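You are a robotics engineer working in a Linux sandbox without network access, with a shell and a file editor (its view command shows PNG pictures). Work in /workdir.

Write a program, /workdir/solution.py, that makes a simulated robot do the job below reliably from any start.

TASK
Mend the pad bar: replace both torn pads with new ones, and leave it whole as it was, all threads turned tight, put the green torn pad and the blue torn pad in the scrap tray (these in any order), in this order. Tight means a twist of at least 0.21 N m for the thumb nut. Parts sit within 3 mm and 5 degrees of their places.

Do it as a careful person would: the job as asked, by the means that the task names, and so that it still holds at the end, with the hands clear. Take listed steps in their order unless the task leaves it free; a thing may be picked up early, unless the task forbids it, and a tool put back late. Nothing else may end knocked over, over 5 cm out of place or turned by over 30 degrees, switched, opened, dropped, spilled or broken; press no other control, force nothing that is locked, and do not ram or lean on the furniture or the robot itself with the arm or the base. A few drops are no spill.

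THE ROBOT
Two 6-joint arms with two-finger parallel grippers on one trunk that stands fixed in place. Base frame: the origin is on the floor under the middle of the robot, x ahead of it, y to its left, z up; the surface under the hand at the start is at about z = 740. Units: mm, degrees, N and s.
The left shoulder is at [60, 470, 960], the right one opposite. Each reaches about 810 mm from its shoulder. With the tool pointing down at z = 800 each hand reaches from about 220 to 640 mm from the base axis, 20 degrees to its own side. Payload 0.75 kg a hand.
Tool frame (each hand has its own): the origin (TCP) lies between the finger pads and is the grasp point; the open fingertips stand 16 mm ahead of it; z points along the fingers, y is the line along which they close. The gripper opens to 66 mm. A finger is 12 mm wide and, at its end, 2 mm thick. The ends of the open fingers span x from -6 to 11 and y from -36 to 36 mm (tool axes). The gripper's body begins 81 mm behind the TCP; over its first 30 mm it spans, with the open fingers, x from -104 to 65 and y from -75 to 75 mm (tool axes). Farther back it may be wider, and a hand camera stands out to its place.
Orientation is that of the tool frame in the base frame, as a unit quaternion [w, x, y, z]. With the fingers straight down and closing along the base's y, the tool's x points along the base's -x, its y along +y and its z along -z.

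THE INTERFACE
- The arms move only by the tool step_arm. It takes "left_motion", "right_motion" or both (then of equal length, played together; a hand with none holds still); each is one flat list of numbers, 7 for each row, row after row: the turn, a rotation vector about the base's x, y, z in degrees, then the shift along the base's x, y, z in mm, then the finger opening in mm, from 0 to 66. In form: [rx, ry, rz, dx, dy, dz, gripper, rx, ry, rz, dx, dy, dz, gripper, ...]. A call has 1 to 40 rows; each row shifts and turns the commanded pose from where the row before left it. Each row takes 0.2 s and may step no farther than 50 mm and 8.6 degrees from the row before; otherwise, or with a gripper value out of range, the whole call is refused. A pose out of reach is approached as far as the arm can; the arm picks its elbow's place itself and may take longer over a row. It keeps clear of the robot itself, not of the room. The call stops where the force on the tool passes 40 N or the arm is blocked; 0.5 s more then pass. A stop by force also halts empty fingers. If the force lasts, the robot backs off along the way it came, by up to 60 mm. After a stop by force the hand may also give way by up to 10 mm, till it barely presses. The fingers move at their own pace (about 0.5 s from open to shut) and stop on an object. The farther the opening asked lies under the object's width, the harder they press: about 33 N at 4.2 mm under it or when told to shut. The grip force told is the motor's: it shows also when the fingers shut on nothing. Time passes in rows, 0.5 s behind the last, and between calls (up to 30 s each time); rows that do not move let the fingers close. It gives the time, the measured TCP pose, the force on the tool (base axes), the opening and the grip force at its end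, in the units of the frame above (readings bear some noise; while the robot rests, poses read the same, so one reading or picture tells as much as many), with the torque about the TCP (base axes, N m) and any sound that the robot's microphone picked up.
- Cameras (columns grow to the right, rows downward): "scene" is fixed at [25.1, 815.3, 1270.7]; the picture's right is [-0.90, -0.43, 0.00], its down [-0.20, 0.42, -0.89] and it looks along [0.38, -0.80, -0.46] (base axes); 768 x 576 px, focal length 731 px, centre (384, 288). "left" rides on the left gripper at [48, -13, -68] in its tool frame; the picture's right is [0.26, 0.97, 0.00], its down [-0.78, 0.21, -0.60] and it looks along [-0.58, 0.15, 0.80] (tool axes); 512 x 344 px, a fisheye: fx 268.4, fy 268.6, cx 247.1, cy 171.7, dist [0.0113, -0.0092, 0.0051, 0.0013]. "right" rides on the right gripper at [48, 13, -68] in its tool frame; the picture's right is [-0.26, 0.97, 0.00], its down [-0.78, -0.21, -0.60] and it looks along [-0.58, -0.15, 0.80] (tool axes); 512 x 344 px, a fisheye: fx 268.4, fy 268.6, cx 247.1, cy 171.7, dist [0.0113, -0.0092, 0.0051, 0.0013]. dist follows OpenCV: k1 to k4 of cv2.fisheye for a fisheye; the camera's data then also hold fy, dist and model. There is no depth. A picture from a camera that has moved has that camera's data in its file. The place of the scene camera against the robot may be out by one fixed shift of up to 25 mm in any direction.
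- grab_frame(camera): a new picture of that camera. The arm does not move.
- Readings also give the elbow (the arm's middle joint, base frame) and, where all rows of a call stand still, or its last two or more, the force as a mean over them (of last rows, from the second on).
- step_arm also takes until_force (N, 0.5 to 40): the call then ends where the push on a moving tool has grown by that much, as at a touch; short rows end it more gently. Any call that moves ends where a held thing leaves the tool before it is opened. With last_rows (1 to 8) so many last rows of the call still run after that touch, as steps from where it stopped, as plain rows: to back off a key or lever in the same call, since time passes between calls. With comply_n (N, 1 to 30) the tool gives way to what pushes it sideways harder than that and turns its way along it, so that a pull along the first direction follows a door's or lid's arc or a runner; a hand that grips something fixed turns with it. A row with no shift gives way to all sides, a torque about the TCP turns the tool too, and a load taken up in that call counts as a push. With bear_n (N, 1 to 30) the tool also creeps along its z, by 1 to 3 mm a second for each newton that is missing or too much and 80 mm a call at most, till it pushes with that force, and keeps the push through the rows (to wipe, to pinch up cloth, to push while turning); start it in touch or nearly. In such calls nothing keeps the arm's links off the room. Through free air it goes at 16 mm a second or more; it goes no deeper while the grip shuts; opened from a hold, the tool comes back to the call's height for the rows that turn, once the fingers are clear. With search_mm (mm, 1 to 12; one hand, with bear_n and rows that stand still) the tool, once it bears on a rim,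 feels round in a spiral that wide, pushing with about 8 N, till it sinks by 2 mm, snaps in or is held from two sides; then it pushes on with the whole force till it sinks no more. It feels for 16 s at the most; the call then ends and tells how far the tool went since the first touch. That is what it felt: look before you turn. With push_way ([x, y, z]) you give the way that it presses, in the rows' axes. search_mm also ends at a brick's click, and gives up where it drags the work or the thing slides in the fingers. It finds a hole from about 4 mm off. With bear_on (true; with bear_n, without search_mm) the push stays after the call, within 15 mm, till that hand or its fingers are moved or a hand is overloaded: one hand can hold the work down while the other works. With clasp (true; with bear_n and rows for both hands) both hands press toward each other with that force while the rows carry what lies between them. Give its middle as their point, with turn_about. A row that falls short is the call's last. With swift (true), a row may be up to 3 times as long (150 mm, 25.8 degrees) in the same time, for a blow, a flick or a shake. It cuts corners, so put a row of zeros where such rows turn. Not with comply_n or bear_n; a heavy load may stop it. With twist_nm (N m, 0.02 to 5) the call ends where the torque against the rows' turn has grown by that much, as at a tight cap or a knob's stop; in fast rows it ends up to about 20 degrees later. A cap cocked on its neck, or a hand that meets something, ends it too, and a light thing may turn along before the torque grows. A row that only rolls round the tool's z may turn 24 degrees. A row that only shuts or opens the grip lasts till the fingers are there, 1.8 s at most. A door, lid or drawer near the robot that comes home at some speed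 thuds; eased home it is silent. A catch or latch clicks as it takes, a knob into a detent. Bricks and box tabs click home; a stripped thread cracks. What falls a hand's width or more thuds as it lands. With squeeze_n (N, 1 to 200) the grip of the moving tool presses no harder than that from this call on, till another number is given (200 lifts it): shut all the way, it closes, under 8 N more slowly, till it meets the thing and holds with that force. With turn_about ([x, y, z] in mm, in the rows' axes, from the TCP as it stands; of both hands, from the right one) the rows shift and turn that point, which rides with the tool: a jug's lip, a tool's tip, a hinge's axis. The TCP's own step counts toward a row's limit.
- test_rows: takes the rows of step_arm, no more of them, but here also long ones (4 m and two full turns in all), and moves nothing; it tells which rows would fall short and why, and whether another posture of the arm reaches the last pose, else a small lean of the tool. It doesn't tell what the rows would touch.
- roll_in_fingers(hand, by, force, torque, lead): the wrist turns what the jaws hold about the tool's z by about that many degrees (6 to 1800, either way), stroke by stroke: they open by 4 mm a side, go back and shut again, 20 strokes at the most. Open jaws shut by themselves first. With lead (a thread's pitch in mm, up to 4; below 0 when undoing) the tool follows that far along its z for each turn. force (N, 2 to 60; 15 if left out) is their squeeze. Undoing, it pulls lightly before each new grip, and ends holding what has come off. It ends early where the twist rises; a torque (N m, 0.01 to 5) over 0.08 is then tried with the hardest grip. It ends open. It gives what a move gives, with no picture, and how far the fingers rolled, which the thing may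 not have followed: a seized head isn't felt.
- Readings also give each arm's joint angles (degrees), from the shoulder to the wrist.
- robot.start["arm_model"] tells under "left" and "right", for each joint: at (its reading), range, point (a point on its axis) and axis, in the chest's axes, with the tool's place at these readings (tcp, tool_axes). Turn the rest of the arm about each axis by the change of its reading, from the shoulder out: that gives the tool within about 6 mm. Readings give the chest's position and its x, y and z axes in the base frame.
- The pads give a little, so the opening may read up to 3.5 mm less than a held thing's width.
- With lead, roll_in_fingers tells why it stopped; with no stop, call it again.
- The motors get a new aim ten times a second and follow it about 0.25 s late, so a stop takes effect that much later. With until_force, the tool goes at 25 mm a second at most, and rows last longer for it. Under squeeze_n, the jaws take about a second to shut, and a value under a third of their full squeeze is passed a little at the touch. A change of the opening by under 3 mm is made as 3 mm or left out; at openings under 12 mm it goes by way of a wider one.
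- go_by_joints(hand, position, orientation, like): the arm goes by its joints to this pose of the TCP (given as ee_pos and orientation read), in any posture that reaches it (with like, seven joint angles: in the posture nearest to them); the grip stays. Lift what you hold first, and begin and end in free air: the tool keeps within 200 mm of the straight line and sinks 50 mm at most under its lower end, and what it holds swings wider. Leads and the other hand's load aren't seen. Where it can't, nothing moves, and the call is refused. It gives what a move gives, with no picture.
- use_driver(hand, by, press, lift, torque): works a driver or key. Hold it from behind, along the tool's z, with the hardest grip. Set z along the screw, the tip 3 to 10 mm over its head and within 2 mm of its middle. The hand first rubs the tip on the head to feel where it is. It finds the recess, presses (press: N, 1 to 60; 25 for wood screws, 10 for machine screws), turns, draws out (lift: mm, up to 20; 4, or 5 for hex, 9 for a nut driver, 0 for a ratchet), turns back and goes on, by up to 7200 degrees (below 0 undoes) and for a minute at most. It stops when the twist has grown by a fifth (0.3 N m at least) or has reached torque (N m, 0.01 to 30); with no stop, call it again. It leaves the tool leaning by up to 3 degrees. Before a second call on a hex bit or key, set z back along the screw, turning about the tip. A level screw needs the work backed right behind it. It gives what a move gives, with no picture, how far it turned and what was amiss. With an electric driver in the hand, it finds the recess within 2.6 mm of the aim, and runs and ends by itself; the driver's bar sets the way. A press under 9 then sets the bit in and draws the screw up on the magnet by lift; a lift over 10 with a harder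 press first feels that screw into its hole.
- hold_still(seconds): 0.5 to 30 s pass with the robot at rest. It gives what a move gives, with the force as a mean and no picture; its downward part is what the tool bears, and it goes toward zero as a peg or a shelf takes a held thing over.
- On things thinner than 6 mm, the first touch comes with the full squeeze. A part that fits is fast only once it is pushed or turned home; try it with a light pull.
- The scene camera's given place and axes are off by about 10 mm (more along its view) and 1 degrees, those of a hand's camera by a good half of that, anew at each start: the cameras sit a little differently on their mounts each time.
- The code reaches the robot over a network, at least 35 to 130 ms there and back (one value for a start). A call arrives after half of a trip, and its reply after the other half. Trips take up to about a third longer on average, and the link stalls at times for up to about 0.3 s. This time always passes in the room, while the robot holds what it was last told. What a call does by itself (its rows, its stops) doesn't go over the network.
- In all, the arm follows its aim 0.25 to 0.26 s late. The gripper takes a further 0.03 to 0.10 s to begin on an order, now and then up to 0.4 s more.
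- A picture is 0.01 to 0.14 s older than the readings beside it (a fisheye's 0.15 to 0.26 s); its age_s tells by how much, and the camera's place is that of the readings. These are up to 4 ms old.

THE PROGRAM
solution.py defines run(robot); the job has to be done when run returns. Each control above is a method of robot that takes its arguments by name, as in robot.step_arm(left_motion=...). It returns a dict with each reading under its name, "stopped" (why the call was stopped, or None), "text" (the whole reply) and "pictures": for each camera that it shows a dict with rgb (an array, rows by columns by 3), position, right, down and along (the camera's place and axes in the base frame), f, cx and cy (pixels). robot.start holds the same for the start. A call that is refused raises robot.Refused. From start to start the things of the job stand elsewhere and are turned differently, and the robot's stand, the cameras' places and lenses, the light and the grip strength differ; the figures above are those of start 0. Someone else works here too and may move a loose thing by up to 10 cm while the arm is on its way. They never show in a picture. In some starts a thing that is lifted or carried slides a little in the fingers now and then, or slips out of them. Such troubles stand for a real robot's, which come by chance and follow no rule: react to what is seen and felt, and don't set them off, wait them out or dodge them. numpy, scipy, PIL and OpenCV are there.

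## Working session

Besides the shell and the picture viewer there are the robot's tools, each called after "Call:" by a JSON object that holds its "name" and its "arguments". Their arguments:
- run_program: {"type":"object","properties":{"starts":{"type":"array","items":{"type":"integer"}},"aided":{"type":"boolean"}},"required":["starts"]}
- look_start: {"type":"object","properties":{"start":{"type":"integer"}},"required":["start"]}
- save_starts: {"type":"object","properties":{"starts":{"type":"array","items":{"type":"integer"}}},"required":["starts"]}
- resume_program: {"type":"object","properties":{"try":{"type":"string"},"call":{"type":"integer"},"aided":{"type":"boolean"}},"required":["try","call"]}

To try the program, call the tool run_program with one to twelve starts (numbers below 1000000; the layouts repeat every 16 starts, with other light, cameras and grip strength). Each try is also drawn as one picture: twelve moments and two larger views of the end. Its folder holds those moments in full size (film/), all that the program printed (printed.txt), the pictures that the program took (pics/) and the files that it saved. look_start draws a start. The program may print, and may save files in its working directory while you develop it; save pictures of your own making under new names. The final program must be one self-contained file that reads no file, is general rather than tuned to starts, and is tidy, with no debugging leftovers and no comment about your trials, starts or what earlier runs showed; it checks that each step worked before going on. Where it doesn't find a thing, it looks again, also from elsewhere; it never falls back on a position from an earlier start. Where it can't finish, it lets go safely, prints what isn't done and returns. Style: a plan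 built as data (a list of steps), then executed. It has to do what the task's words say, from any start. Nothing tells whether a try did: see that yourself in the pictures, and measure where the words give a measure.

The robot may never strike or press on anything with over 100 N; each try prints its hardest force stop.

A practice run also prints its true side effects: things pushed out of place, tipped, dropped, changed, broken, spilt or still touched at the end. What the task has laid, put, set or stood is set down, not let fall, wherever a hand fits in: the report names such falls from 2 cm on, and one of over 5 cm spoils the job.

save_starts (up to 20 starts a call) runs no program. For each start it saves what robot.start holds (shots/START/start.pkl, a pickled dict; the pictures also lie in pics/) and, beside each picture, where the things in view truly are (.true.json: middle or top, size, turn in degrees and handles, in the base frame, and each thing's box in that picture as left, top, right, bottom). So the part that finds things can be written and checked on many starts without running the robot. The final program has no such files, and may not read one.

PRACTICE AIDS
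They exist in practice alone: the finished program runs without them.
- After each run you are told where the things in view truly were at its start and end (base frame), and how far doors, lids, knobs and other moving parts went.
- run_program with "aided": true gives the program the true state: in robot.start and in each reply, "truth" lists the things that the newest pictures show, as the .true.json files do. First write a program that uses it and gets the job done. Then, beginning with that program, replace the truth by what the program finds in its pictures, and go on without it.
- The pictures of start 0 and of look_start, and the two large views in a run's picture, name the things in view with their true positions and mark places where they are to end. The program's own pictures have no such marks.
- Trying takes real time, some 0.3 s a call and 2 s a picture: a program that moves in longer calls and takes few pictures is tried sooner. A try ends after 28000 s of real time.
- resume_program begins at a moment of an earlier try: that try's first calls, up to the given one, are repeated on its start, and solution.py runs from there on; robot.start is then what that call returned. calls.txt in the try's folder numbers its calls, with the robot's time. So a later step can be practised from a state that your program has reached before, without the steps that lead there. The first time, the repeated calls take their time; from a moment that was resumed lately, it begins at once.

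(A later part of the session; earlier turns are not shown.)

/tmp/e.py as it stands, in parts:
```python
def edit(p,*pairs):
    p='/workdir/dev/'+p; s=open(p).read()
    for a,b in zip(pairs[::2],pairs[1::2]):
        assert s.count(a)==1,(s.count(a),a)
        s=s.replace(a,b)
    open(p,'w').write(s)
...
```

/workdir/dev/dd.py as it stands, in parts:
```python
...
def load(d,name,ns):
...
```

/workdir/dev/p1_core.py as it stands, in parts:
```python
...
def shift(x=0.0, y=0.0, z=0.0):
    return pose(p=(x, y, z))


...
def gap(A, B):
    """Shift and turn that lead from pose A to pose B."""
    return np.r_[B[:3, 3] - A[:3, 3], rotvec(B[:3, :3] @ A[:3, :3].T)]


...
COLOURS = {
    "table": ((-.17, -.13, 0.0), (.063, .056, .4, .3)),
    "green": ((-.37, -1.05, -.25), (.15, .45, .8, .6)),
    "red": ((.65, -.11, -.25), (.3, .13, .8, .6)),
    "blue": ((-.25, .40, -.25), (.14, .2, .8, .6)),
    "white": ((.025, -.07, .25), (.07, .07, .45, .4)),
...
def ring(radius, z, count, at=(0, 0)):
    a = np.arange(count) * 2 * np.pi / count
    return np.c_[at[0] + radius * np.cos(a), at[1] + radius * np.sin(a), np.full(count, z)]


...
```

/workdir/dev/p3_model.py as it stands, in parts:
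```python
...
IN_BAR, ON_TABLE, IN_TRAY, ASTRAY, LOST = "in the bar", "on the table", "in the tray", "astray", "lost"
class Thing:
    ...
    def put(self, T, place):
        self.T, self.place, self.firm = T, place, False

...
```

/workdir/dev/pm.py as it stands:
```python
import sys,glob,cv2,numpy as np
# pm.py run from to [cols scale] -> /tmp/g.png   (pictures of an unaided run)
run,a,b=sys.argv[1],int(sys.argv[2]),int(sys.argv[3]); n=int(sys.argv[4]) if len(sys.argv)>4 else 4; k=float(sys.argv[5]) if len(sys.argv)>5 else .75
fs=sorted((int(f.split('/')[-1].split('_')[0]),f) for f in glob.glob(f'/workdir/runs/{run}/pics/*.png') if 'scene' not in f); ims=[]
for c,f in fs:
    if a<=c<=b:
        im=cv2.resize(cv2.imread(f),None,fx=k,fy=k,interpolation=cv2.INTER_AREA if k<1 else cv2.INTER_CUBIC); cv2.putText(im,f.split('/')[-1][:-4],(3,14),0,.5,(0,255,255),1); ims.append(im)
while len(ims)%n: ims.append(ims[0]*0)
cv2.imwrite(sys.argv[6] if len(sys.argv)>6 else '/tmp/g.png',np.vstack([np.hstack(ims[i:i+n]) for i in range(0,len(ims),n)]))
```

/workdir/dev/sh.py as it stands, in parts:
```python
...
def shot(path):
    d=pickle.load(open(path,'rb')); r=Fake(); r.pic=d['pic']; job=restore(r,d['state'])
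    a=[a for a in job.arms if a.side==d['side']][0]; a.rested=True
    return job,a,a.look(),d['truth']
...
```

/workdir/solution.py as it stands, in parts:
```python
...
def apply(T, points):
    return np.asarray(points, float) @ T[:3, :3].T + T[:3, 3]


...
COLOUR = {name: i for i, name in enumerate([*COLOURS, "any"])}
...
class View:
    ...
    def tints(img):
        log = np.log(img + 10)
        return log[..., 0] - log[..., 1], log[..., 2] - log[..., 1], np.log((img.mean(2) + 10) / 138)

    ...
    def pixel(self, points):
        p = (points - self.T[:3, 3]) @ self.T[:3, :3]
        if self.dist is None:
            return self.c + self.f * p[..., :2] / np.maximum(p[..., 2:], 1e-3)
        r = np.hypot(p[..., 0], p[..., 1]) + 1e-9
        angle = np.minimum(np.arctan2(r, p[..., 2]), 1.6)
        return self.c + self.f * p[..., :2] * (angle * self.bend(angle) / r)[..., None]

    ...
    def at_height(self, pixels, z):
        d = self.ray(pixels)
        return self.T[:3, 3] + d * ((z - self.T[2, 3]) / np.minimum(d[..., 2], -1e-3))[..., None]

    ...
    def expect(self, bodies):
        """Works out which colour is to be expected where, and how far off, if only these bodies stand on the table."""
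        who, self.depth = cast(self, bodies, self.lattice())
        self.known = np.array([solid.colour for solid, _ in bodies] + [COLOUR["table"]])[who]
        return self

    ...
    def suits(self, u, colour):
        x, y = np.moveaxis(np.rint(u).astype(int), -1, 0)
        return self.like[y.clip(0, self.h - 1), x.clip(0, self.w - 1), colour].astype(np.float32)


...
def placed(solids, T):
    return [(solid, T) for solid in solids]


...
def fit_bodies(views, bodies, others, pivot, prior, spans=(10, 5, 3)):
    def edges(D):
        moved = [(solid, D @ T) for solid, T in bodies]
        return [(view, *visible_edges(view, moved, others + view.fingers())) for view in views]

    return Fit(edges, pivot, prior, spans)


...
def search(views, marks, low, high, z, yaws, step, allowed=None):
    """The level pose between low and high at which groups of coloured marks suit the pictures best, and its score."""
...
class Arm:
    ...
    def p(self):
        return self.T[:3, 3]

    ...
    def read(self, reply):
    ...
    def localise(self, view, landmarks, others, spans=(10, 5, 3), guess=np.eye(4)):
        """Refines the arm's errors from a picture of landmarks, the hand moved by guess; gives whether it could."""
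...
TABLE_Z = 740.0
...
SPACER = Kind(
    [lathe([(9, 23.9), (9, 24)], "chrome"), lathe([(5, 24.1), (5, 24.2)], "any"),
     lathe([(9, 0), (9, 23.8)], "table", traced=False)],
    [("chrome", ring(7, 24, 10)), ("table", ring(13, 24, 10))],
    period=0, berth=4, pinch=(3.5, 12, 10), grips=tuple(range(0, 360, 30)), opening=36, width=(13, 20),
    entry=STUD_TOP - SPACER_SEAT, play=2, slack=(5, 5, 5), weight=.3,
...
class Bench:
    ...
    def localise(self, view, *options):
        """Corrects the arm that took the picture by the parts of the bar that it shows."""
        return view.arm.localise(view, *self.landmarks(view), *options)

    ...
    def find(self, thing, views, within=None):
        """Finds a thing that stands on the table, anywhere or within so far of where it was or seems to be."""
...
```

View /tmp/g.png

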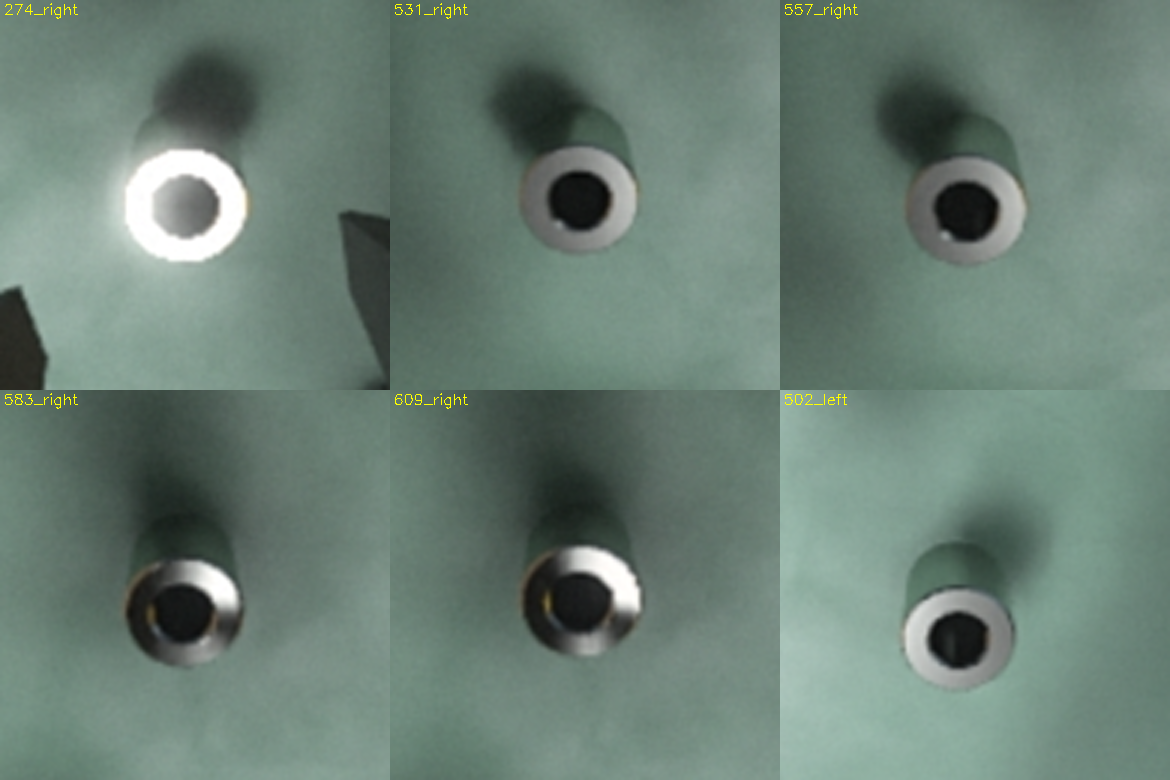

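```bash
cd /workdir && cat dev/sh.py; sed -n 1,95p solution.py; grep -n "note" dev/p*.py | head -30
```

```text
exec(open('/workdir/dev/off.py').read()); exec(open('/workdir/dev/devrun.py').read())
import glob
class Fake:
    def grab_frame(s,camera): return {'pictures':{camera:s.pic}}
def shot(path):
    d=pickle.load(open(path,'rb')); r=Fake(); r.pic=d['pic']; job=restore(r,d['state'])
    a=[a for a in job.arms if a.side==d['side']][0]; a.rested=True
    return job,a,a.look(),d['truth']
def world(job,run):
    for f in sorted(glob.glob(run+'/shot*.pkl')):
        for t in pickle.load(open(f,'rb'))['truth'] or []:
            if t['name']=='clamp plate': return shift(*t['centre'][:2],740)@inv(job.bench.bar.T)
TN={"plate":"clamp plate","spacer":"steel spacer","nut":"thumb nut"}
def true_of(thing,T,truth):
    name=TN.get(thing.name.split()[-1],'torn pad' if 'torn' in thing.name else 'silicone pad')
    c=apply(T,Z*thing.kind.height/2); ts=[t for t in truth if t['name']==name and 'centre' in t]
    if not ts: return None
    t=min(ts,key=lambda t:norm(t['centre']-c)); return c-t['centre'],t
"""Mends the pad bar: takes it apart, replaces the two torn pads, puts it together tight and scraps the torn pads.

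The arms are soft and their readings are off by millimetres and degrees, so all is measured with the hand cameras:
models of the things are fitted to the edges in each picture, and the bar, which is fixed to the table, is the
landmark by which each arm's errors are learnt. The plan is the list PLAN at the end of the file.
"""
from contextlib import suppress
from dataclasses import dataclass
from functools import partial
from itertools import islice, product

import cv2
import numpy as np
from numpy.linalg import inv, norm
from scipy.spatial import ConvexHull
from scipy.spatial.transform import Rotation

# ---------------------------------------------------------------- rigid motions (mm, degrees)

X, Y, Z = np.eye(3)
DOWN = np.diag([-1.0, 1.0, -1.0])


class Trouble(Exception):
    """A step did not work."""


class Stopped(Trouble):
    """An arm has met something, or has lost its load."""


class NoWay(Trouble):
    """An arm finds no free way, and has not moved."""


def rot(vector):
    return cv2.Rodrigues(np.radians(np.asarray(vector, float)))[0]


def rotvec(R):
    return Rotation.from_matrix(R).as_rotvec(degrees=True)


def pose(R=np.eye(3), p=(0, 0, 0)):
    T = np.eye(4)
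    T[:3, :3], T[:3, 3] = R, p
    return T


def shift(x=0.0, y=0.0, z=0.0):
    return pose(p=(x, y, z))


def apply(T, points):
    return np.asarray(points, float) @ T[:3, :3].T + T[:3, 3]


def yawed(angle):
    return pose(rot(Z * angle))


def twist(x, pivot):
    """The motion that turns by x[3:] about pivot and then shifts by x[:3]."""
    R = rot(x[3:])
    return pose(R, pivot + np.asarray(x[:3]) - R @ pivot)


def gap(A, B):
    """Shift and turn that lead from pose A to pose B."""
    return np.r_[B[:3, 3] - A[:3, 3], rotvec(B[:3, :3] @ A[:3, :3].T)]


def heading(v):
    return np.degrees(np.arctan2(v[..., 1], v[..., 0]))


def wrap(angle, period=360.0):
    return (angle + period / 2) % period - period / 2


def level(T, z):
    """T set upright at height z."""
    return shift(*T[:2, 3], z) @ yawed(heading(T[:3, 0]))


def tilt(T):
    return np.degrees(np.arccos(np.clip(T[2, 2], -1, 1)))


# ---------------------------------------------------------------- pictures

# Middle and spread of log red/green, log blue/green and log brightness (spread down, up), balanced on the table mat.
COLOURS = {
    "table": ((-.17, -.13, 0.0), (.063, .056, .4, .3)),
    "green": ((-.37, -1.05, -.25), (.15, .45, .8, .6)),
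dev/p2_arm.py:207:        self.note("camera", fit.share, fit.x)
dev/p2_arm.py:227:        self.note("    localise", self.side, fit.found, fit.share, fit.x)
dev/p2_arm.py:282:            self.note("REFUSED", refusal)
dev/p4_bench.py:94:        self.note("flex", self.bar, 0, fit)
dev/p4_bench.py:144:            self.note("find", thing, score, fit)
dev/p4_bench.py:228:            self.note("  guess", thing, tilt(T), fit)
dev/p4_bench.py:257:        self.note("refit", thing, 0, fit)
dev/p4_bench.py:260:    def note(self, *what):
dev/p4_bench.py:275:        self.note("vacant", thing, float(covered.sum()), None)
dev/p5_job.py:27:    def note(self, *what):
dev/p5_job.py:90:                self.note("hold", thing.name, gap(arm.caught, arm.hold))
dev/p5_job.py:96:        self.note("UNSEEN", thing.name)
dev/p5_job.py:183:        self.note("FOUND", thing.name, thing.place, best[1][:3, 3], tilt(best[1]), best[0])
dev/p5_job.py:197:        self.note("seat", thing.name, off, tilt(T))
dev/p5_job.py:271:        self.note("take", thing.name, arm.side, gap(thing.T @ G, arm.T))
dev/p5_job.py:284:            self.note("pull", height, gap(thing.T, T))
dev/p5_job.py:314:        self.note("right", thing.name, arm.side, G[:3, 3], rotvec(G[:3, :3] @ DOWN), 180 - tilt(T @ G), gap(T @ G, arm.T))
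dev/p5_job.py:330:        self.note("down", thing.name, gap(hand, arm.T), arm.force)
dev/p5_job.py:369:                self.note("insert", thing.name, before[:3], gap(hand, arm.T)[:3], gap(goal, T))
dev/p5_job.py:404:            self.note("   turned", arm.p - hand(yaw)[:3, 3])
dev/p5_job.py:415:            self.note("pinched", arm.p - hand(yaw)[:3, 3])
dev/p5_job.py:425:            self.note("undo", nut.undone, arm.width, arm.p - self.bench.seat(nut)[:3, 3], arm.torque)
dev/p5_job.py:441:            self.note("      torque", torque, nut.drag, norm((arm.T @ arm.hold - start)[:2, 3]))
dev/p5_job.py:459:            self.note("screw", nut.undone, arm.width, arm.p - self.bench.seat(nut)[:3, 3], np.array([arm.torque]), proof)
dev/p5_job.py:500:        self.note("tray", T is not None and gap(tray.T, T))
dev/p5_job.py:580:            job.note("TROUBLE", trouble)
```

```bash
cd /workdir && cat > /tmp/s.py <<'E'
import json,sys
exec(open('/workdir/solution.py').read())
class V(View):
    def update(s,D=None): return s
    def fingers(s): return []
    def held(s): return []
ims=[]
for n,px in (('274_right',(252,98)),('531_right',(253,96)),('557_right',(252,100)),('583_right',(251,104)),('609_right',(254,100)),('502_left',(249,113))):
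    pic=json.load(open(f'runs/064_start239/pics/{n}.json')); pic['rgb']=cv2.imread(f'runs/064_start239/pics/{n}.png')[...,::-1].copy()
    v=V(pic).expect([]); p=v.at_height(np.array([px],float),TABLE_Z+24)[0]
    T,score=search([v],SPACER.marks,p[:2]-25,p[:2]+25,TABLE_Z,[0],SPACER.grain)
    fit=fit_bodies([v],placed(SPACER.solids,T),[],T[:3,3],[3,3,2,.5,.5,30],(8,5,3,3))
    print(n,'cam',pic['position'],'score %.2f'%score,fit.found,'%.2f'%fit.share,(T[:2,3]-p[:2]).round(1),[ '%s %.2f'%(c,v.suits(v.pixel(apply(T,q)),COLOUR[c]).mean()) for c,q in SPACER.marks], v.img[px[1]+30,px[0]].round(), v.rgb[px[1]+30,px[0]], np.round(v.tints(v.img[px[1]+30:px[1]+31,px[0]:px[0]+1]),2).ravel())
    ims.append(np.vstack([cv2.resize(x,None,fx=.6,fy=.6) for x in [pic['rgb'][...,::-1]]+[np.dstack([(v.like[...,COLOUR[c]].astype(float)*255).astype(np.uint8)]*3) for c in ('table','chrome')]]))
cv2.imwrite('/tmp/g.png',np.hstack(ims))
E
python3 /tmp/s.py
```

```text
274_right cam [444.9, -407.1, 873.8] score 0.68 0 0.00 [ 18.5 -20.5] ['chrome 0.69', 'table 0.74'] [156. 171. 157.] [148 170 160] [-0.09 -0.09  0.22]
531_right cam [436.8, -360.9, 881.1] score 0.73 0 0.00 [ 6.5 24.5] ['chrome 0.75', 'table 0.80'] [138. 161. 143.] [119 146 134] [-0.14 -0.11  0.13]
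557_right cam [436.3, -360.5, 878.9] score 0.73 0 0.00 [ 8.  24.5] ['chrome 0.75', 'table 0.80'] [141. 164. 145.] [124 150 137] [-0.14 -0.12  0.15]
583_right cam [432.6, -385.4, 878.9] score 0.69 0 0.00 [-2.5 24.5] ['chrome 0.66', 'table 0.80'] [122. 141. 125.] [116 138 127] [-0.13 -0.11  0.01]
609_right cam [434.7, -385.4, 877.3] score 0.70 41 0.87 [ 2. -1.] ['chrome 0.77', 'table 0.75'] [119. 139. 123.] [109 132 121] [-0.14 -0.11 -0.01]
502_left cam [512.8, 516.3, 876.9] score 0.73 43 0.96 [0.5 0.5] ['chrome 0.79', 'table 0.76'] [125. 145. 129.] [141 171 159] [-0.14 -0.11  0.03]
```

View /tmp/g.png

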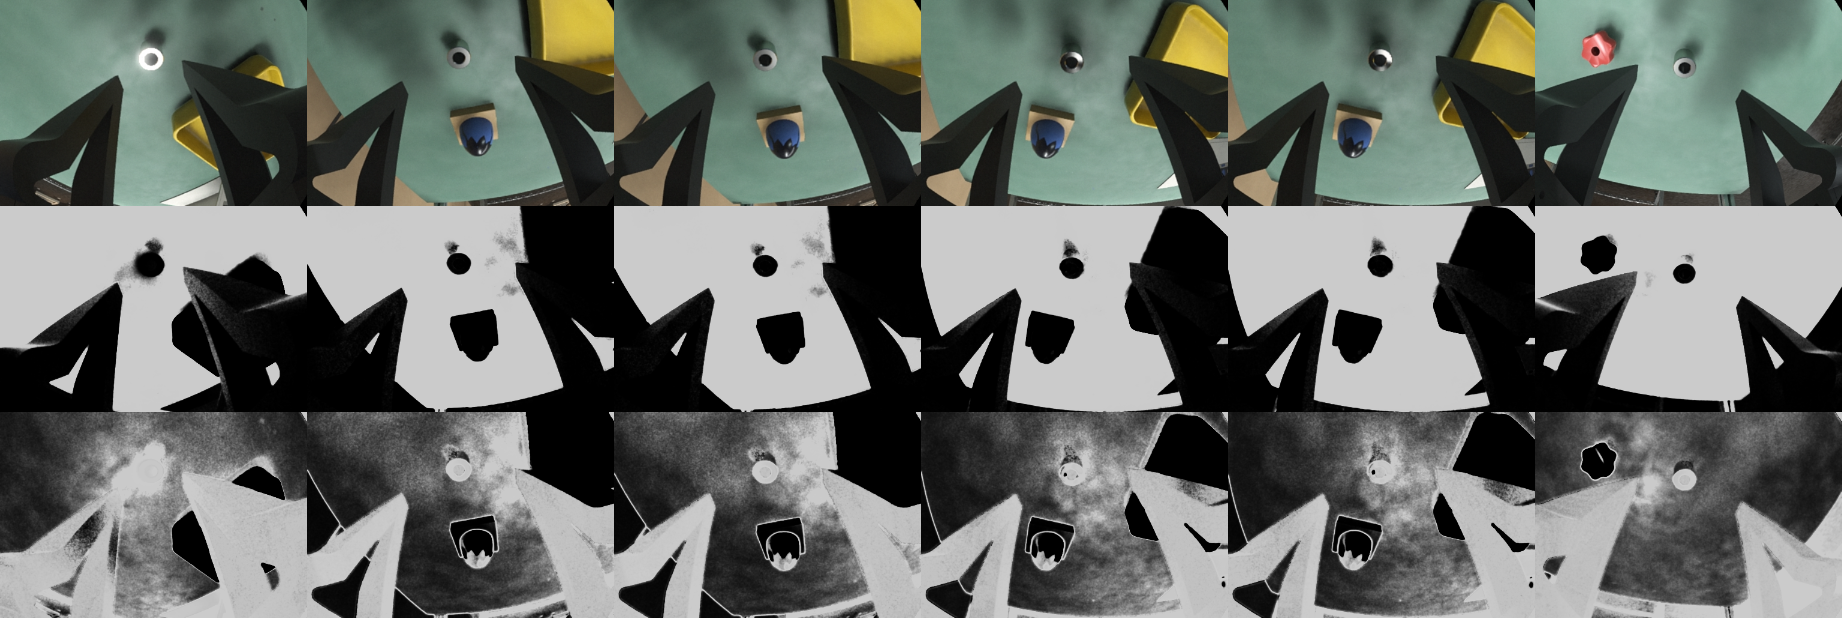

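```bash
cd /workdir && cat dev/off.py; cat dev/e.py; cat dev/al.py; grep -n 'COLOUR = \|self.like = \|"chrome", ring' dev/p*.py; ls -d runs/0[5-6]*/ | while read d; do n=$(ls $d | grep -c '^shot'); [ $n -gt 0 ] && echo -n "$d:$n "; done; df -h /workdir | tail -1
```

```text
import os,sys
for f in ("p1_core","p2_arm","p3_model","p4_bench","p5_job","devlib"): exec(open(f'/workdir/dev/{f}.py').read())
def ortho(view,F,xs,ys,z,k=8,grid=5):
    x=np.arange(xs[1],xs[0],-1/k); y=np.arange(ys[1],ys[0],-1/k)
    P=np.dstack([*np.meshgrid(x,y,indexing='ij'),np.full((len(x),len(y)),z)])
    u=view.pixel(apply(F,P)).astype(np.float32)
    im=cv2.remap(np.ascontiguousarray(view.rgb[...,::-1]),u,None,cv2.INTER_CUBIC)
    im=(255*(im/255.)**.6).astype(np.uint8)
    for gx in range(int(np.ceil(xs[0]/grid))*grid,int(xs[1])+1,grid):
        for gy in range(int(np.ceil(ys[0]/grid))*grid,int(ys[1])+1,grid):
            cv2.circle(im,(int((ys[1]-gy)*k),int((xs[1]-gx)*k)),2 if gx==0 or gy==0 else 1,(0,0,255),-1)
    return im
def fingers(T,w): return [b for s in (1,-1) for b in placed(FINGERS[s],T@shift(y=s*w/2))]
def edit(p,*pairs):
    p='/workdir/dev/'+p; s=open(p).read()
    for a,b in zip(pairs[::2],pairs[1::2]):
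        assert s.count(a)==1,(s.count(a),a)
        s=s.replace(a,b)
    open(p,'w').write(s)
def block(p,a,b,new):
    p='/workdir/dev/'+p; s=open(p).read(); i=s.index(a); j=s.index(b,i) if b else len(s)
    open(p,'w').write(s[:i]+new+s[j:])
exec(open('/workdir/dev/mm.py').read().split("if __name__")[0])
import re
R=[]; rng=np.random.default_rng(0); W=[]
for d in sorted(g for p in sys.argv[1:] for g in glob.glob(f'/workdir/runs/{p}*/log.txt')):
    for n in sorted({int(l.split()[0]) for l in open(d) if re.match(r' *(\d+) +\d+ +find plate',l)}):
        job,a,v,tr=shot(d.replace('log.txt',f'shot{n:04d}.pkl')); b=job.bench; t=b.things['plate']; b.localise(v)
        if not b.find(t,[v],25): print('none',d,n); continue
        T=t.T; rec=[]; b.note=lambda w,t,s,f: rec.append(s*f.share); t0=time.time(); b.find(t,[v],25); t0=time.time()-t0
        R.append((rec[0]/max(rec[1:]),t0,d.split('/')[3],n))
        ang=rng.uniform(0,6.3); r=rng.uniform(30,100); t.put(T@shift(r*np.cos(ang)*.4,r*np.sin(ang))@yawed(rng.normal()*8),ON_TABLE); off=(inv(T)@t.T)[:2,3]
        for k in range(2):
            try: job.locate(t,v)
            except Trouble: break
        e=norm(gap(T,t.T)[:3])
        if e>2: W.append((d.split('/')[3],n,off.round(),round(e),t.place))
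print(len(R)); print(*['%.2f %.1fs %s %s'%r for r in sorted(R)[:6]],sep='\n'); print('wrong',*W,sep='\n')
dev/p1_core.py:99:COLOUR = {name: i for i, name in enumerate([*COLOURS, "any"])}
dev/p1_core.py:124:        self.like = np.dstack([like, np.full_like(a, .8)]).astype(np.float16)
dev/p3_model.py:110:    [("chrome", ring(7, 24, 10)), ("table", ring(13, 24, 10))],
runs/050_start117/:125 runs/050_start124/:127 runs/050_start125/:128 runs/050_start126/:119 runs/051_start101/:118 runs/051_start104/:137 runs/051_start106/:130 runs/051_start108/:124 runs/051_start128/:159 runs/051_start129/:135 runs/051_start131/:129 runs/051_start134/:130 runs/051_start135/:140 runs/051_start139/:124 runs/051_start143/:124 runs/051_start98/:130 runs/052_start108/:114 runs/052_start124/:114 runs/052_start134/:157 runs/052_start143/:119 runs/053_start32/:164 runs/053_start34/:143 runs/053_start36/:131 runs/053_start37/:137 runs/053_start38/:63 runs/053_start39/:193 runs/053_start41/:128 runs/053_start44/:129 runs/054_start36/:96 runs/054_start38/:100 runs/054_start39/:85 runs/054_start48/:53 runs/054_start49/:87 runs/054_start50/:103 runs/054_start53/:90 runs/054_start56/:94 runs/054_start58/:119 runs/054_start61/:88 runs/055_start144/:96 runs/055_start145/:102 runs/055_start146/:91 runs/055_start147/:101 runs/055_start148/:91 runs/055_start149/:93 runs/055_start150/:97 runs/055_start151/:112 runs/055_start48/:112 runs/055_start61/:114 runs/057_start161/:106 runs/057_start162/:118 runs/057_start163/:112 runs/057_start168/:109 runs/057_start170/:122 runs/057_start173/:111 runs/057_start179/:111 runs/057_start184/:116 runs/057_start186/:112 runs/057_start202/:140 runs/058_start162/:1 runs/059_start162/:2 runs/060_start117/:120 runs/060_start162/:126 runs/060_start163/:134 runs/060_start165/:121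 runs/060_start170/:146 runs/060_start186/:213 runs/062_start215/:88 runs/062_start217/:76 /dev/vda        252G   16G   67G  19% /
```

```bash
cd /workdir && python3 - <<'E'
exec(open('dev/e.py').read())
edit('p1_core.py','enumerate([*COLOURS, "any"])','enumerate([*COLOURS, "any", "not table"])',
 'np.dstack([like, np.full_like(a, .8)])','np.dstack([like, np.full_like(a, .8), .8 - like[..., COLOUR["table"]]])')
edit('p3_model.py','[("chrome", ring(7, 24, 10)), ("table", ring(13, 24, 10))]','[("chrome", ring(7, 24, 10)), ("not table", ring(6, 24, 10)), ("table", ring(13, 24, 10))]')
E
cat > dev/sp.py <<'E'
exec(open('/workdir/dev/mm.py').read().split("if __name__")[0])
import re
R=[]; rng=np.random.default_rng(0); NEW=SPACER.marks; OLD=[NEW[0],NEW[2]]
for d in sorted(g for p in sys.argv[1:] for g in glob.glob(f'/workdir/runs/{p}*/log.txt')):
    for n,name in sorted({(int(m[1]),m[2]) for l in open(d) if (m:=re.match(r' *(\d+) +\d+ +find (\w+ spacer)',l))}):
        try: job,a,v,tr=shot(d.replace('log.txt',f'shot{n:04d}.pkl'))
        except Exception as e: continue
        b=job.bench; t=b.things[name]; b.localise(v); T0=t.T; row=[d.split('/')[3],n]
        if a.load: continue
        ang=rng.uniform(0,6.3); off=rng.uniform(30,100)*np.array([np.cos(ang),np.sin(ang)])
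        for mk in (OLD,NEW):
            for w,o in ((25,(0,0)),(140,off)):
                for x in b.things.values():
                    if 'spacer' in x.name: x.kind.marks=mk
                rec=[]; b.note=lambda w,t,s,f: rec.append(s)
                t.put(shift(*o)@T0,ON_TABLE); ok=b.find(t,[v],w); row.append((ok,round(float(rec[0]),2),round(float(norm(gap(T0,t.T)[:3])),1)))
        R.append(row)
print(len(R))
for i,k in enumerate(('old25','old140','new25','new140')):
    print(k,'found near',sum(r[2+i][0] and r[2+i][2]<12 for r in R),'found far',sum(r[2+i][0] and r[2+i][2]>=12 for r in R),'none',sum(not r[2+i][0] for r in R),'scores',np.percentile([r[2+i][1] for r in R if r[2+i][0]],[0,2,10,50]))
for r in R:
    if not(r[4][0] and r[5][0] and r[4][2]<12 and r[5][2]<12): print(r)
E
(time python3 dev/sp.py 050 051 052 053 > /tmp/a.txt 2>&1) 2>/tmp/t1 & python3 dev/sp.py 054 055 057 060 062 > /tmp/b.txt 2>&1; wait; cat /tmp/a.txt /tmp/b.txt /tmp/t1
sed -i "s#exec(open('/workdir/solution.py').read())#exec(open('/workdir/dev/off.py').read())#" /tmp/s.py; python3 /tmp/s.py
```

```text
110
old25 found near 108 found far 0 none 2 scores [0.67 0.68 0.72 0.74]
old140 found near 89 found far 1 none 20 scores [0.68 0.71 0.73 0.74]
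new25 found near 109 found far 0 none 1 scores [0.66 0.67 0.72 0.73]
new140 found near 93 found far 0 none 17 scores [0.65 0.67 0.72 0.74]
['050_start117', 158, (True, 0.68, 2.6), (False, 0.74, 48.9), (True, 0.7, 2.6), (False, 0.74, 48.9)]
['050_start124', 158, (True, 0.72, 0.6), (False, 0.74, 32.4), (True, 0.72, 0.6), (False, 0.73, 32.4)]
['050_start124', 382, (True, 0.73, 1.5), (False, 0.74, 67.9), (True, 0.72, 1.8), (False, 0.74, 67.9)]
['050_start125', 578, (True, 0.74, 1.4), (False, 0.74, 98.7), (True, 0.74, 1.4), (False, 0.74, 98.7)]
['050_start126', 157, (True, 0.73, 1.1), (False, 0.74, 75.5), (True, 0.73, 1.1), (False, 0.74, 75.5)]
['051_start108', 406, (True, 0.73, 0.8), (False, 0.73, 77.0), (True, 0.71, 0.8), (False, 0.73, 77.0)]
['051_start128', 591, (True, 0.75, 1.9), (True, 0.75, 1.9), (True, 0.74, 1.9), (False, 0.74, 59.8)]
['051_start98', 240, (True, 0.72, 0.6), (False, 0.74, 45.8), (True, 0.72, 0.6), (False, 0.74, 45.8)]
['052_start108', 407, (True, 0.73, 1.3), (True, 0.73, 1.3), (True, 0.72, 1.3), (False, 0.73, 73.9)]
['052_start124', 232, (True, 0.73, 1.0), (False, 0.75, 40.2), (True, 0.73, 0.9), (False, 0.74, 40.2)]
['052_start124', 410, (True, 0.73, 1.1), (True, 0.73, 1.1), (True, 0.72, 1.1), (False, 0.73, 93.7)]
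['053_start32', 485, (False, 0.67, 0.0), (False, 0.69, 51.6), (False, 0.66, 0.0), (False, 0.69, 51.6)]
['053_start32', 566, (True, 0.69, 1.4), (False, 0.73, 99.6), (True, 0.7, 1.4), (False, 0.73, 99.6)]
['053_start39', 291, (True, 0.68, 3.9), (True, 0.68, 3.1), (True, 0.67, 5.9), (False, 0.68, 66.8)]
['053_start44', 247, (True, 0.74, 0.2), (False, 0.74, 57.7), (True, 0.74, 0.2), (False, 0.74, 57.7)]
['053_start44', 398, (True, 0.73, 2.1), (True, 0.74, 2.0), (True, 0.72, 2.1), (False, 0.72, 63.1)]
['053_start44', 425, (True, 0.72, 1.1), (False, 0.74, 83.6), (True, 0.72, 1.1), (False, 0.74, 83.6)]
145
old25 found near 145 found far 0 none 0 scores [0.69 0.7  0.72 0.74]
old140 found near 115 found far 3 none 27 scores [0.69 0.71 0.72 0.74]
new25 found near 145 found far 0 none 0 scores [0.7  0.71 0.71 0.73]
new140 found near 121 found far 1 none 23 scores [0.7  0.71 0.71 0.73]
['054_start36', 269, (True, 0.74, 1.5), (False, 0.75, 31.2), (True, 0.74, 1.5), (False, 0.74, 31.2)]
['054_start36', 449, (True, 0.73, 0.6), (False, 0.75, 93.9), (True, 0.73, 0.6), (False, 0.74, 93.9)]
['054_start38', 250, (True, 0.73, 0.4), (False, 0.74, 32.4), (True, 0.74, 0.4), (False, 0.74, 32.4)]
['054_start39', 160, (True, 0.73, 0.4), (False, 0.75, 75.3), (True, 0.73, 0.4), (False, 0.74, 75.3)]
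['054_start50', 183, (True, 0.73, 0.4), (True, 0.73, 0.3), (True, 0.72, 0.3), (False, 0.73, 55.0)]
['054_start50', 264, (True, 0.72, 0.8), (False, 0.74, 52.5), (True, 0.72, 0.8), (False, 0.73, 52.5)]
['054_start50', 528, (True, 0.73, 1.3), (False, 0.74, 73.6), (True, 0.73, 1.2), (False, 0.73, 73.6)]
['055_start144', 271, (True, 0.73, 0.8), (False, 0.74, 99.7), (True, 0.72, 0.9), (False, 0.74, 99.7)]
['055_start144', 483, (True, 0.72, 0.8), (False, 0.73, 64.8), (True, 0.72, 0.8), (False, 0.73, 64.8)]
['055_start146', 453, (True, 0.75, 1.5), (True, 0.75, 2.2), (True, 0.74, 1.5), (False, 0.74, 98.1)]
['055_start147', 195, (True, 0.74, 2.6), (False, 0.74, 87.6), (True, 0.73, 2.6), (False, 0.74, 87.6)]
['055_start149', 158, (True, 0.75, 3.3), (True, 0.75, 3.4), (True, 0.73, 3.3), (False, 0.74, 31.1)]
['055_start151', 158, (True, 0.74, 1.7), (False, 0.74, 68.8), (True, 0.74, 1.7), (False, 0.73, 68.8)]
['055_start151', 419, (True, 0.72, 1.1), (False, 0.74, 69.2), (True, 0.72, 1.1), (False, 0.73, 69.2)]
['057_start162', 242, (True, 0.72, 1.3), (False, 0.74, 51.6), (True, 0.72, 1.3), (False, 0.74, 51.6)]
['057_start162', 489, (True, 0.75, 1.0), (True, 0.75, 1.0), (True, 0.74, 0.9), (False, 0.75, 65.7)]
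['057_start168', 162, (True, 0.74, 2.9), (False, 0.75, 82.4), (True, 0.74, 2.9), (False, 0.74, 82.4)]
['057_start173', 586, (True, 0.71, 1.0), (True, 0.73, 69.1), (True, 0.72, 1.0), (True, 0.72, 69.1)]
['060_start117', 239, (True, 0.74, 1.1), (False, 0.75, 86.6), (True, 0.74, 1.0), (False, 0.75, 86.6)]
['060_start117', 433, (True, 0.74, 0.3), (False, 0.75, 97.4), (True, 0.74, 0.3), (False, 0.75, 97.4)]
['060_start162', 449, (True, 0.75, 0.3), (True, 0.75, 0.2), (True, 0.75, 0.3), (False, 0.75, 88.4)]
['060_start165', 162, (True, 0.73, 1.2), (False, 0.74, 85.2), (True, 0.74, 1.2), (False, 0.74, 85.2)]
['060_start186', 575, (True, 0.72, 2.8), (False, 0.75, 98.2), (True, 0.72, 2.8), (False, 0.72, 98.2)]
['062_start215', 159, (True, 0.73, 0.9), (False, 0.74, 63.3), (True, 0.73, 1.0), (False, 0.73, 63.3)]

real	0m45.130s
user	0m43.280s
sys	0m0.957s
274_right cam [444.9, -407.1, 873.8] score 0.69 37 0.77 [ 2. -1.] ['chrome 0.78', 'not table 0.80', 'table 0.65'] [156. 171. 157.] [148 170 160] [-0.09 -0.09  0.22]
531_right cam [436.8, -360.9, 881.1] score 0.72 42 0.93 [0.5 0.5] ['chrome 0.78', 'not table 0.79', 'table 0.73'] [138. 161. 143.] [119 146 134] [-0.14 -0.11  0.13]
557_right cam [436.3, -360.5, 878.9] score 0.72 44 0.94 [0.5 0.5] ['chrome 0.78', 'not table 0.79', 'table 0.73'] [141. 164. 145.] [124 150 137] [-0.14 -0.12  0.15]
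583_right cam [432.6, -385.4, 878.9] score 0.70 41 0.91 [ 0.5 -1. ] ['chrome 0.77', 'not table 0.79', 'table 0.71'] [122. 141. 125.] [116 138 127] [-0.13 -0.11  0.01]
609_right cam [434.7, -385.4, 877.3] score 0.71 39 0.83 [ 0.5 -1. ] ['chrome 0.78', 'not table 0.79', 'table 0.73'] [119. 139. 123.] [109 132 121] [-0.14 -0.11 -0.01]
502_left cam [512.8, 516.3, 876.9] score 0.72 41 0.91 [ 0.5 -1. ] ['chrome 0.78', 'not table 0.79', 'table 0.77'] [125. 145. 129.] [141 171 159] [-0.14 -0.11  0.03]
```

```bash
cd /workdir && python3 dev/pm.py 064_start235 0 125 6 0.5 /tmp/g.png; sed -n 1405,1478p solution.py
```

```text
# How far a way rises, how far it draws back toward the robot, and at what share of its length.
DETOURS = sorted(product(range(0, 240, 15), range(0, 241, 40), (.5, .2, .8)), key=lambda way: way[0] + way[1] / 2)
DETOURS = [way for way in DETOURS if way[1] or way[2] == .5]
# N m beyond the wrist's own friction: as a nut begins to bind, on average while the fingers slip round it, when tight.
BINDING, SLIPPING, TIGHT = .15, .28, .4
PRESS = 2.0  # newtons that keep a leaning hand from lifting a nut off its stud while the thread does not hold it
SHUT = 3.0  # fingers that read less than this hold nothing
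SURE = 27   # the merit of a find that is no chance likeness
ATTEMPTS = 8


class Job:
    """The steps of the plan. Each one raises Trouble unless it has worked, and can then be tried again."""

    def __init__(self, robot):
        self.arms = [Arm(robot, side) for side in ("left", "right")]
        self.bench = Bench(self.arms)
        self.things = self.bench.things
        self.out = []    # the arms that are not at rest
        self.sweeps = 0  # how often the whole table has been looked over

    # ---- getting about

    def travel(self, arm, end):
        """Takes an arm through free air to a posture, over or round whatever stands in the way."""
        def room(postures):
            return self.bench.room(np.vstack([arm.extent(arm.true_pose(q)) for q in postures]))

        def moved(q, **by):
            return None if q is None else arm.solve(arm.within_reach(shift(**by) @ arm.true_pose(q)), q)

        if end is not REST:
            self.retire(*(other for other in self.arms if other is not arm))
            self.out = [arm]
        wanted = min(room([arm.q]), room([end]), 14) - 2
        climb = arm.true_pose(end)[2, 3] - arm.p[2]
        for rise, back, share in DETOURS:
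            first, last = moved(arm.q, z=rise + max(climb, 0)), moved(end, z=rise + max(-climb, 0))
            if first is None or last is None:
                continue
            middle = [moved(first + (last - first) * share, x=-back)] if back else []
            stops, path = [arm.q, first, *middle, last, end], []
            if any(q is None for q in stops) or room(stops) < wanted:
                continue
            for a, b, pace in zip(stops, stops[1:], [25, 35] + [35] * len(middle) + [18]):
                step = gap(arm.forward(a), arm.forward(b))
                rows = int(max(norm(step[:3]) / pace, abs(b - a).max() / 7) + .97)
                path += list(np.linspace(a, b, rows + 1)[1:]) + [b] * (rows > 0)
            if not path or room(path) > wanted:
                arm.follow(path + [end])
                return arm.settle()
        raise NoWay(f"the {arm.side} arm has no free way")

    def retire(self, *arms):
        for arm in arms:
            if arm in self.out:
                self.travel(arm, REST)
                self.out.remove(arm)

    def hover(self, arm, hand, height):
        """Goes to a free pose about so high over the hand's pose."""
        for z in range(int(height), 260, 10):
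            T = arm.within_reach(shift(z=z) @ hand)
            q = arm.posture(T)
            if q is not None and self.bench.room(arm.extent(T)) > 4:
                return self.travel(arm, q)
        raise NoWay(f"the {arm.side} hand finds no room over {hand[:3, 3].round()}")

    def lift(self, arm, by, pace=10.0):
        arm.move(arm.within_reach(shift(z=by) @ arm.T), pace, free=False)

    # ---- looking

    def check_hold(self, arm, view):
```

View /tmp/g.png

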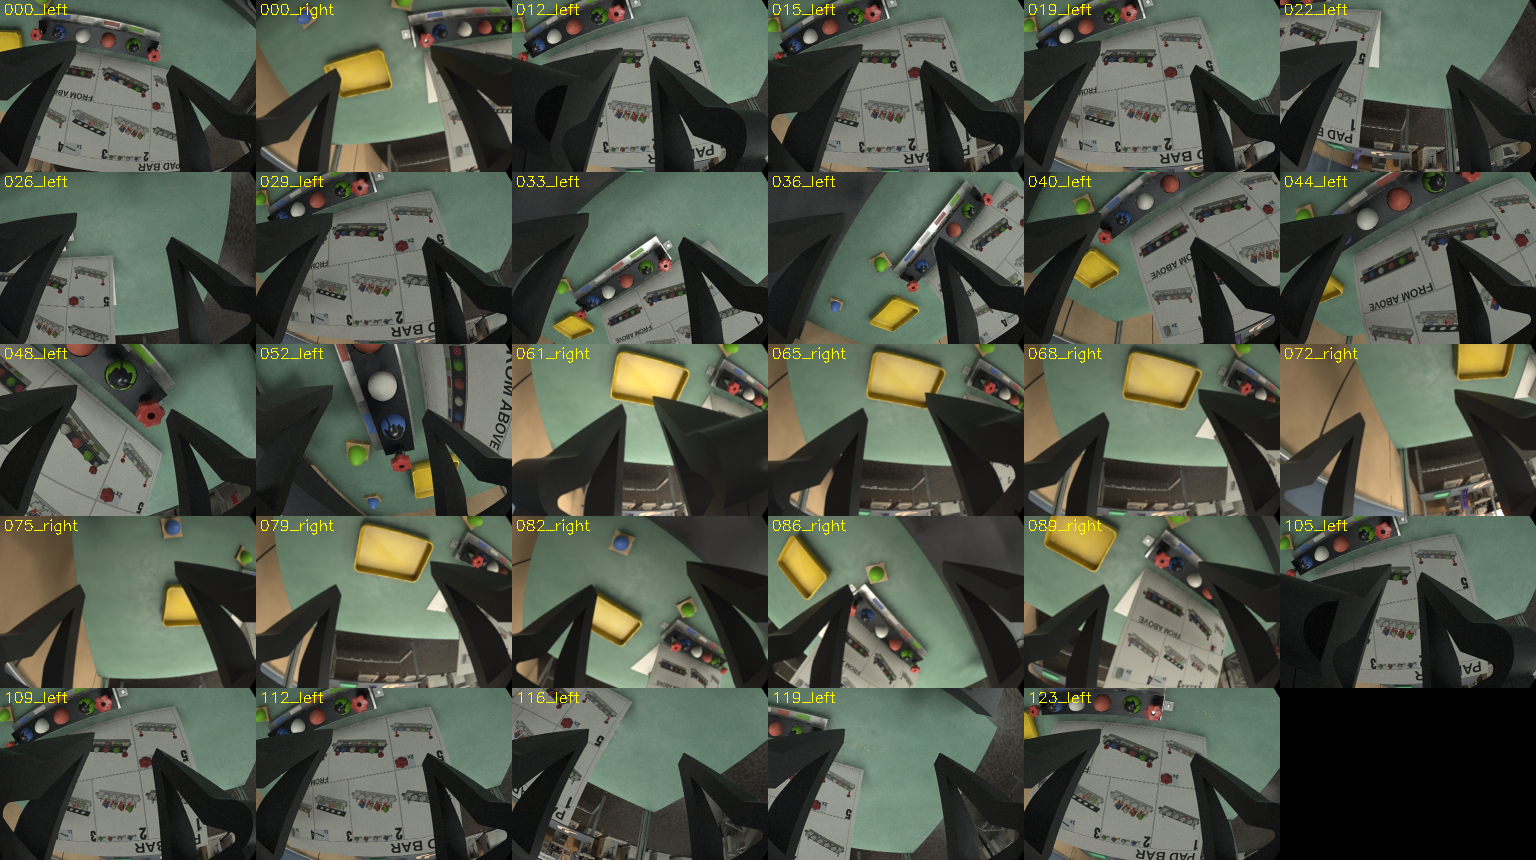

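```bash
cd /workdir && grep -h "find leaflet" runs/05[0-7]*/log.txt runs/06*/log.txt | awk '{print $5,$6,$7,$8}' | head -5; grep -H "find leaflet" runs/05[0-7]*/log.txt runs/06*/log.txt | cut -c1-110 | sort -k6,6 -n | head -8; cat dev/devrun.py | head -70; cat dev/mk.sh
```

```text
0.69 435 0.84 [
0.70 918 0.86 [
0.70 583 0.90 [15.77
0.71 976 0.88 [-1.86
0.72 196 0.67 [-0.61
runs/051_start139/log.txt:  33    42     find leaflet 0.68 410 0.66 [ 1.84 -0.82  1.43 -0.05  0.6  -0.41]
runs/051_start139/log.txt:  73    99     find leaflet 0.68 727 0.58 [11.49 16.65  2.17 -0.09 -0.6  -7.39]
runs/050_start117/log.txt:  33    42     find leaflet 0.69 435 0.84 [ 9.02 13.04  2.94  0.04  0.62 -5.9 ]
runs/051_start101/log.txt:  33    42     find leaflet 0.69 490 0.84 [ 7.83 14.59  3.17 -0.58 -0.1  -6.18]
runs/051_start143/log.txt:  33    43     find leaflet 0.69 402 0.86 [13.01 -3.49  6.01 -0.35 -0.06  5.16]
runs/051_start98/log.txt:  33    42     find leaflet 0.69 351 0.79 [10.87  2.8   5.9  -0.41 -0.14  5.08]
runs/051_start98/log.txt:  73    98     find leaflet 0.69 883 0.84 [-1.01 -4.67  7.55 -0.54 -0.41 -0.96]
runs/052_start143/log.txt:  33    42     find leaflet 0.69 404 0.86 [19.18 -3.91  5.99 -0.26  0.04  9.68]
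import os, json, traceback
def state_of(job,n,step):
    arms=[{**{k:v for k,v in a.__dict__.items() if k not in('robot','load')},'load':a.load and a.load.name} for a in job.arms]
    things={k:{x:y for x,y in t.__dict__.items() if x not in('kind','seat')} for k,t in job.things.items()}
    return dict(arms=arms,things=things,floor=job.bench.floor,kept=job.bench.kept,out=[a.side for a in job.out],n=n,step=step)
def restore(robot,st):
    job=Job.__new__(Job); job.arms=[]
    for d in st['arms']:
        a=Arm.__new__(Arm); a.__dict__.update(d); a.robot=robot; a.__dict__.setdefault('pinched',5); job.arms.append(a)
        if a.lag.ndim==2: a.lag=a.lag[:,0]+(a.lag[:,1]-SAG)*np.array([0,-8,-4.7,0,0,0])
    job.bench=Bench(job.arms); job.things=job.bench.things; job.bench.floor=st['floor']; job.bench.kept=st.get('kept',0)
    job.sweeps=0
    for k,d in st['things'].items():
        t=job.things[k]; t.__dict__.update(d)
        if 'place' not in d: t.place=LOST if t.T is None or t.lost else ON_TABLE if t.T[2,3]<742 else IN_BAR if t.T[2,3]>755 or t.kind is BASE else IN_TRAY
    job.things['bar'].place=LOST if job.things['bar'].T is None else IN_BAR
    for a in job.arms: a.load=a.load and job.things[a.load]
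    job.out=[a for a in job.arms if a.side in st['out']]
    return job
def run(robot):
    cfg=json.load(open('/workdir/dev/cfg.json'))
    robot=Spy(robot); logf=open('log.txt','w'); shots=[]
    def log(*a):
        print('%4d %5.0f'%(robot.n,robot.t),*[('%.2f'%x if isinstance(x,float) else x) for x in a],file=logf,flush=True)
    def jnote(s,*a):
        log(*a)
        if a[0]=='screw' and a[1]<400 and cfg.get('yaw'):
            arm=job.out[0]; tr=robot.r.grab_frame(camera=arm.side).get('truth') or []
            ts=[t for t in tr if t['name']=='thumb nut' and norm(np.array(t['centre'][:2])-arm.p[:2])<70]
            log('YAW',ts and ts[0]['yaw'],'hand %.0f'%heading(arm.T[:3,1]))
    Arm.note=Job.note=jnote
    if cfg.get('yaw'): PLAN[19:19]=[('screw','right nut'),('screw','right nut'),('screw','left nut')]
    Bench.note=lambda s,w,t,score,fit: log('   ',w,t.name,'%.2f'%score,*((fit.found,'%.2f'%fit.share,fit.x) if fit else ()))
    look=Arm.look
    def look2(arm):
        v=look(arm); k=len(shots); shots.append(robot.n)
        pickle.dump(dict(pic=robot.picture,truth=robot.truth,side=arm.side,state=state_of(job,robot.n,i)),open(f'shot{robot.n:04d}.pkl','wb')); return v
    Arm.look=look2
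    if cfg.get('resume') and robot.start.get('t',0)>0:
        import glob
        sts=[pickle.load(open(f,'rb')) for g in cfg['resume'].split() for f in glob.glob('/workdir/runs/'+g+'.pkl')]; sts=[s.get('state',s) for s in sts]
        st=min(sts,key=lambda s:sum(abs(a['q']-np.array(robot.start[a['side']+'_joint angles'])[JOINTS]).sum() for a in s['arms'])); job=restore(robot,st); robot.n=st['n']; first=st['step']
    else: job=Job(robot); first=0
    t0=time.time(); i=first
    if cfg.get('slip'):
        srng=np.random.default_rng(int(abs(robot.start['left_ee_pos'][0])*100)+cfg.get('seed',0)); send=Arm.send
        due={k:sorted(srng.integers(0,v[1],v[0])) for k,v in cfg['slip'].items()}; cnt={k:0 for k in due}
        def send2(arm,commands,opening=None):
            k=arm.load and next((k for k in due if k in arm.load.name),None)
            if k and opening is None and len(commands)>1 and arm.width>3:
                cnt[k]+=len(commands)
                if due[k] and cnt[k]>due[k][0]:
                    n=max(len(commands)-(cnt[k]-due[k].pop(0))+1,1); due[k]=[x+60 for x in due[k]]; send(arm,commands[:n]); log('SLIP',arm.load.name,(inv(job.bench.bar.T)@arm.T@arm.hold)[:3,3])
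                    send(arm,[arm.command]*2,min(arm.width+10,66)); send(arm,[arm.command]*3,0); raise Stopped('injected slip')
            send(arm,commands,opening)
        Arm.send=send2
    if cfg.get('exec'): exec(open(cfg['exec']).read(),{**globals(),**locals()}); return
    for i in range(first,min(cfg.get('last',99),len(PLAN))):
        pickle.dump(state_of(job,robot.n,i),open(f'step{i}.pkl','wb')); log('=====',i,*PLAN[i])
        try:
            if 'perform' in globals():
                if not perform(job,PLAN[i]): print('FAILED',i,PLAN[i],robot.n); break
            else: getattr(job,PLAN[i][0])(*[job.things[n] for n in PLAN[i][1:]])
        except Exception as e:
            log(traceback.format_exc()); print('FAILED',i,PLAN[i],robot.n,repr(e)); break
    else: i+=1; pickle.dump(state_of(job,robot.n,i),open(f'step{i}.pkl','wb'))
    import resource; print('steps',i,'real %.0f s'%(time.time()-t0),'cpu %.0f'%time.process_time(),'MB',resource.getrusage(0).ru_maxrss//1000)
#!/bin/bash
cd /workdir; cat dev/p1_core.py dev/p2_arm.py dev/p3_model.py dev/p4_bench.py dev/p5_job.py dev/devlib.py dev/devrun.py > solution.py; echo "${1:-{\}}" > dev/cfg.json; python3 -m py_compile solution.py
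```

```bash
cd /workdir && dev/mk.sh '{"last":1}'
```

```text
(no output)
```

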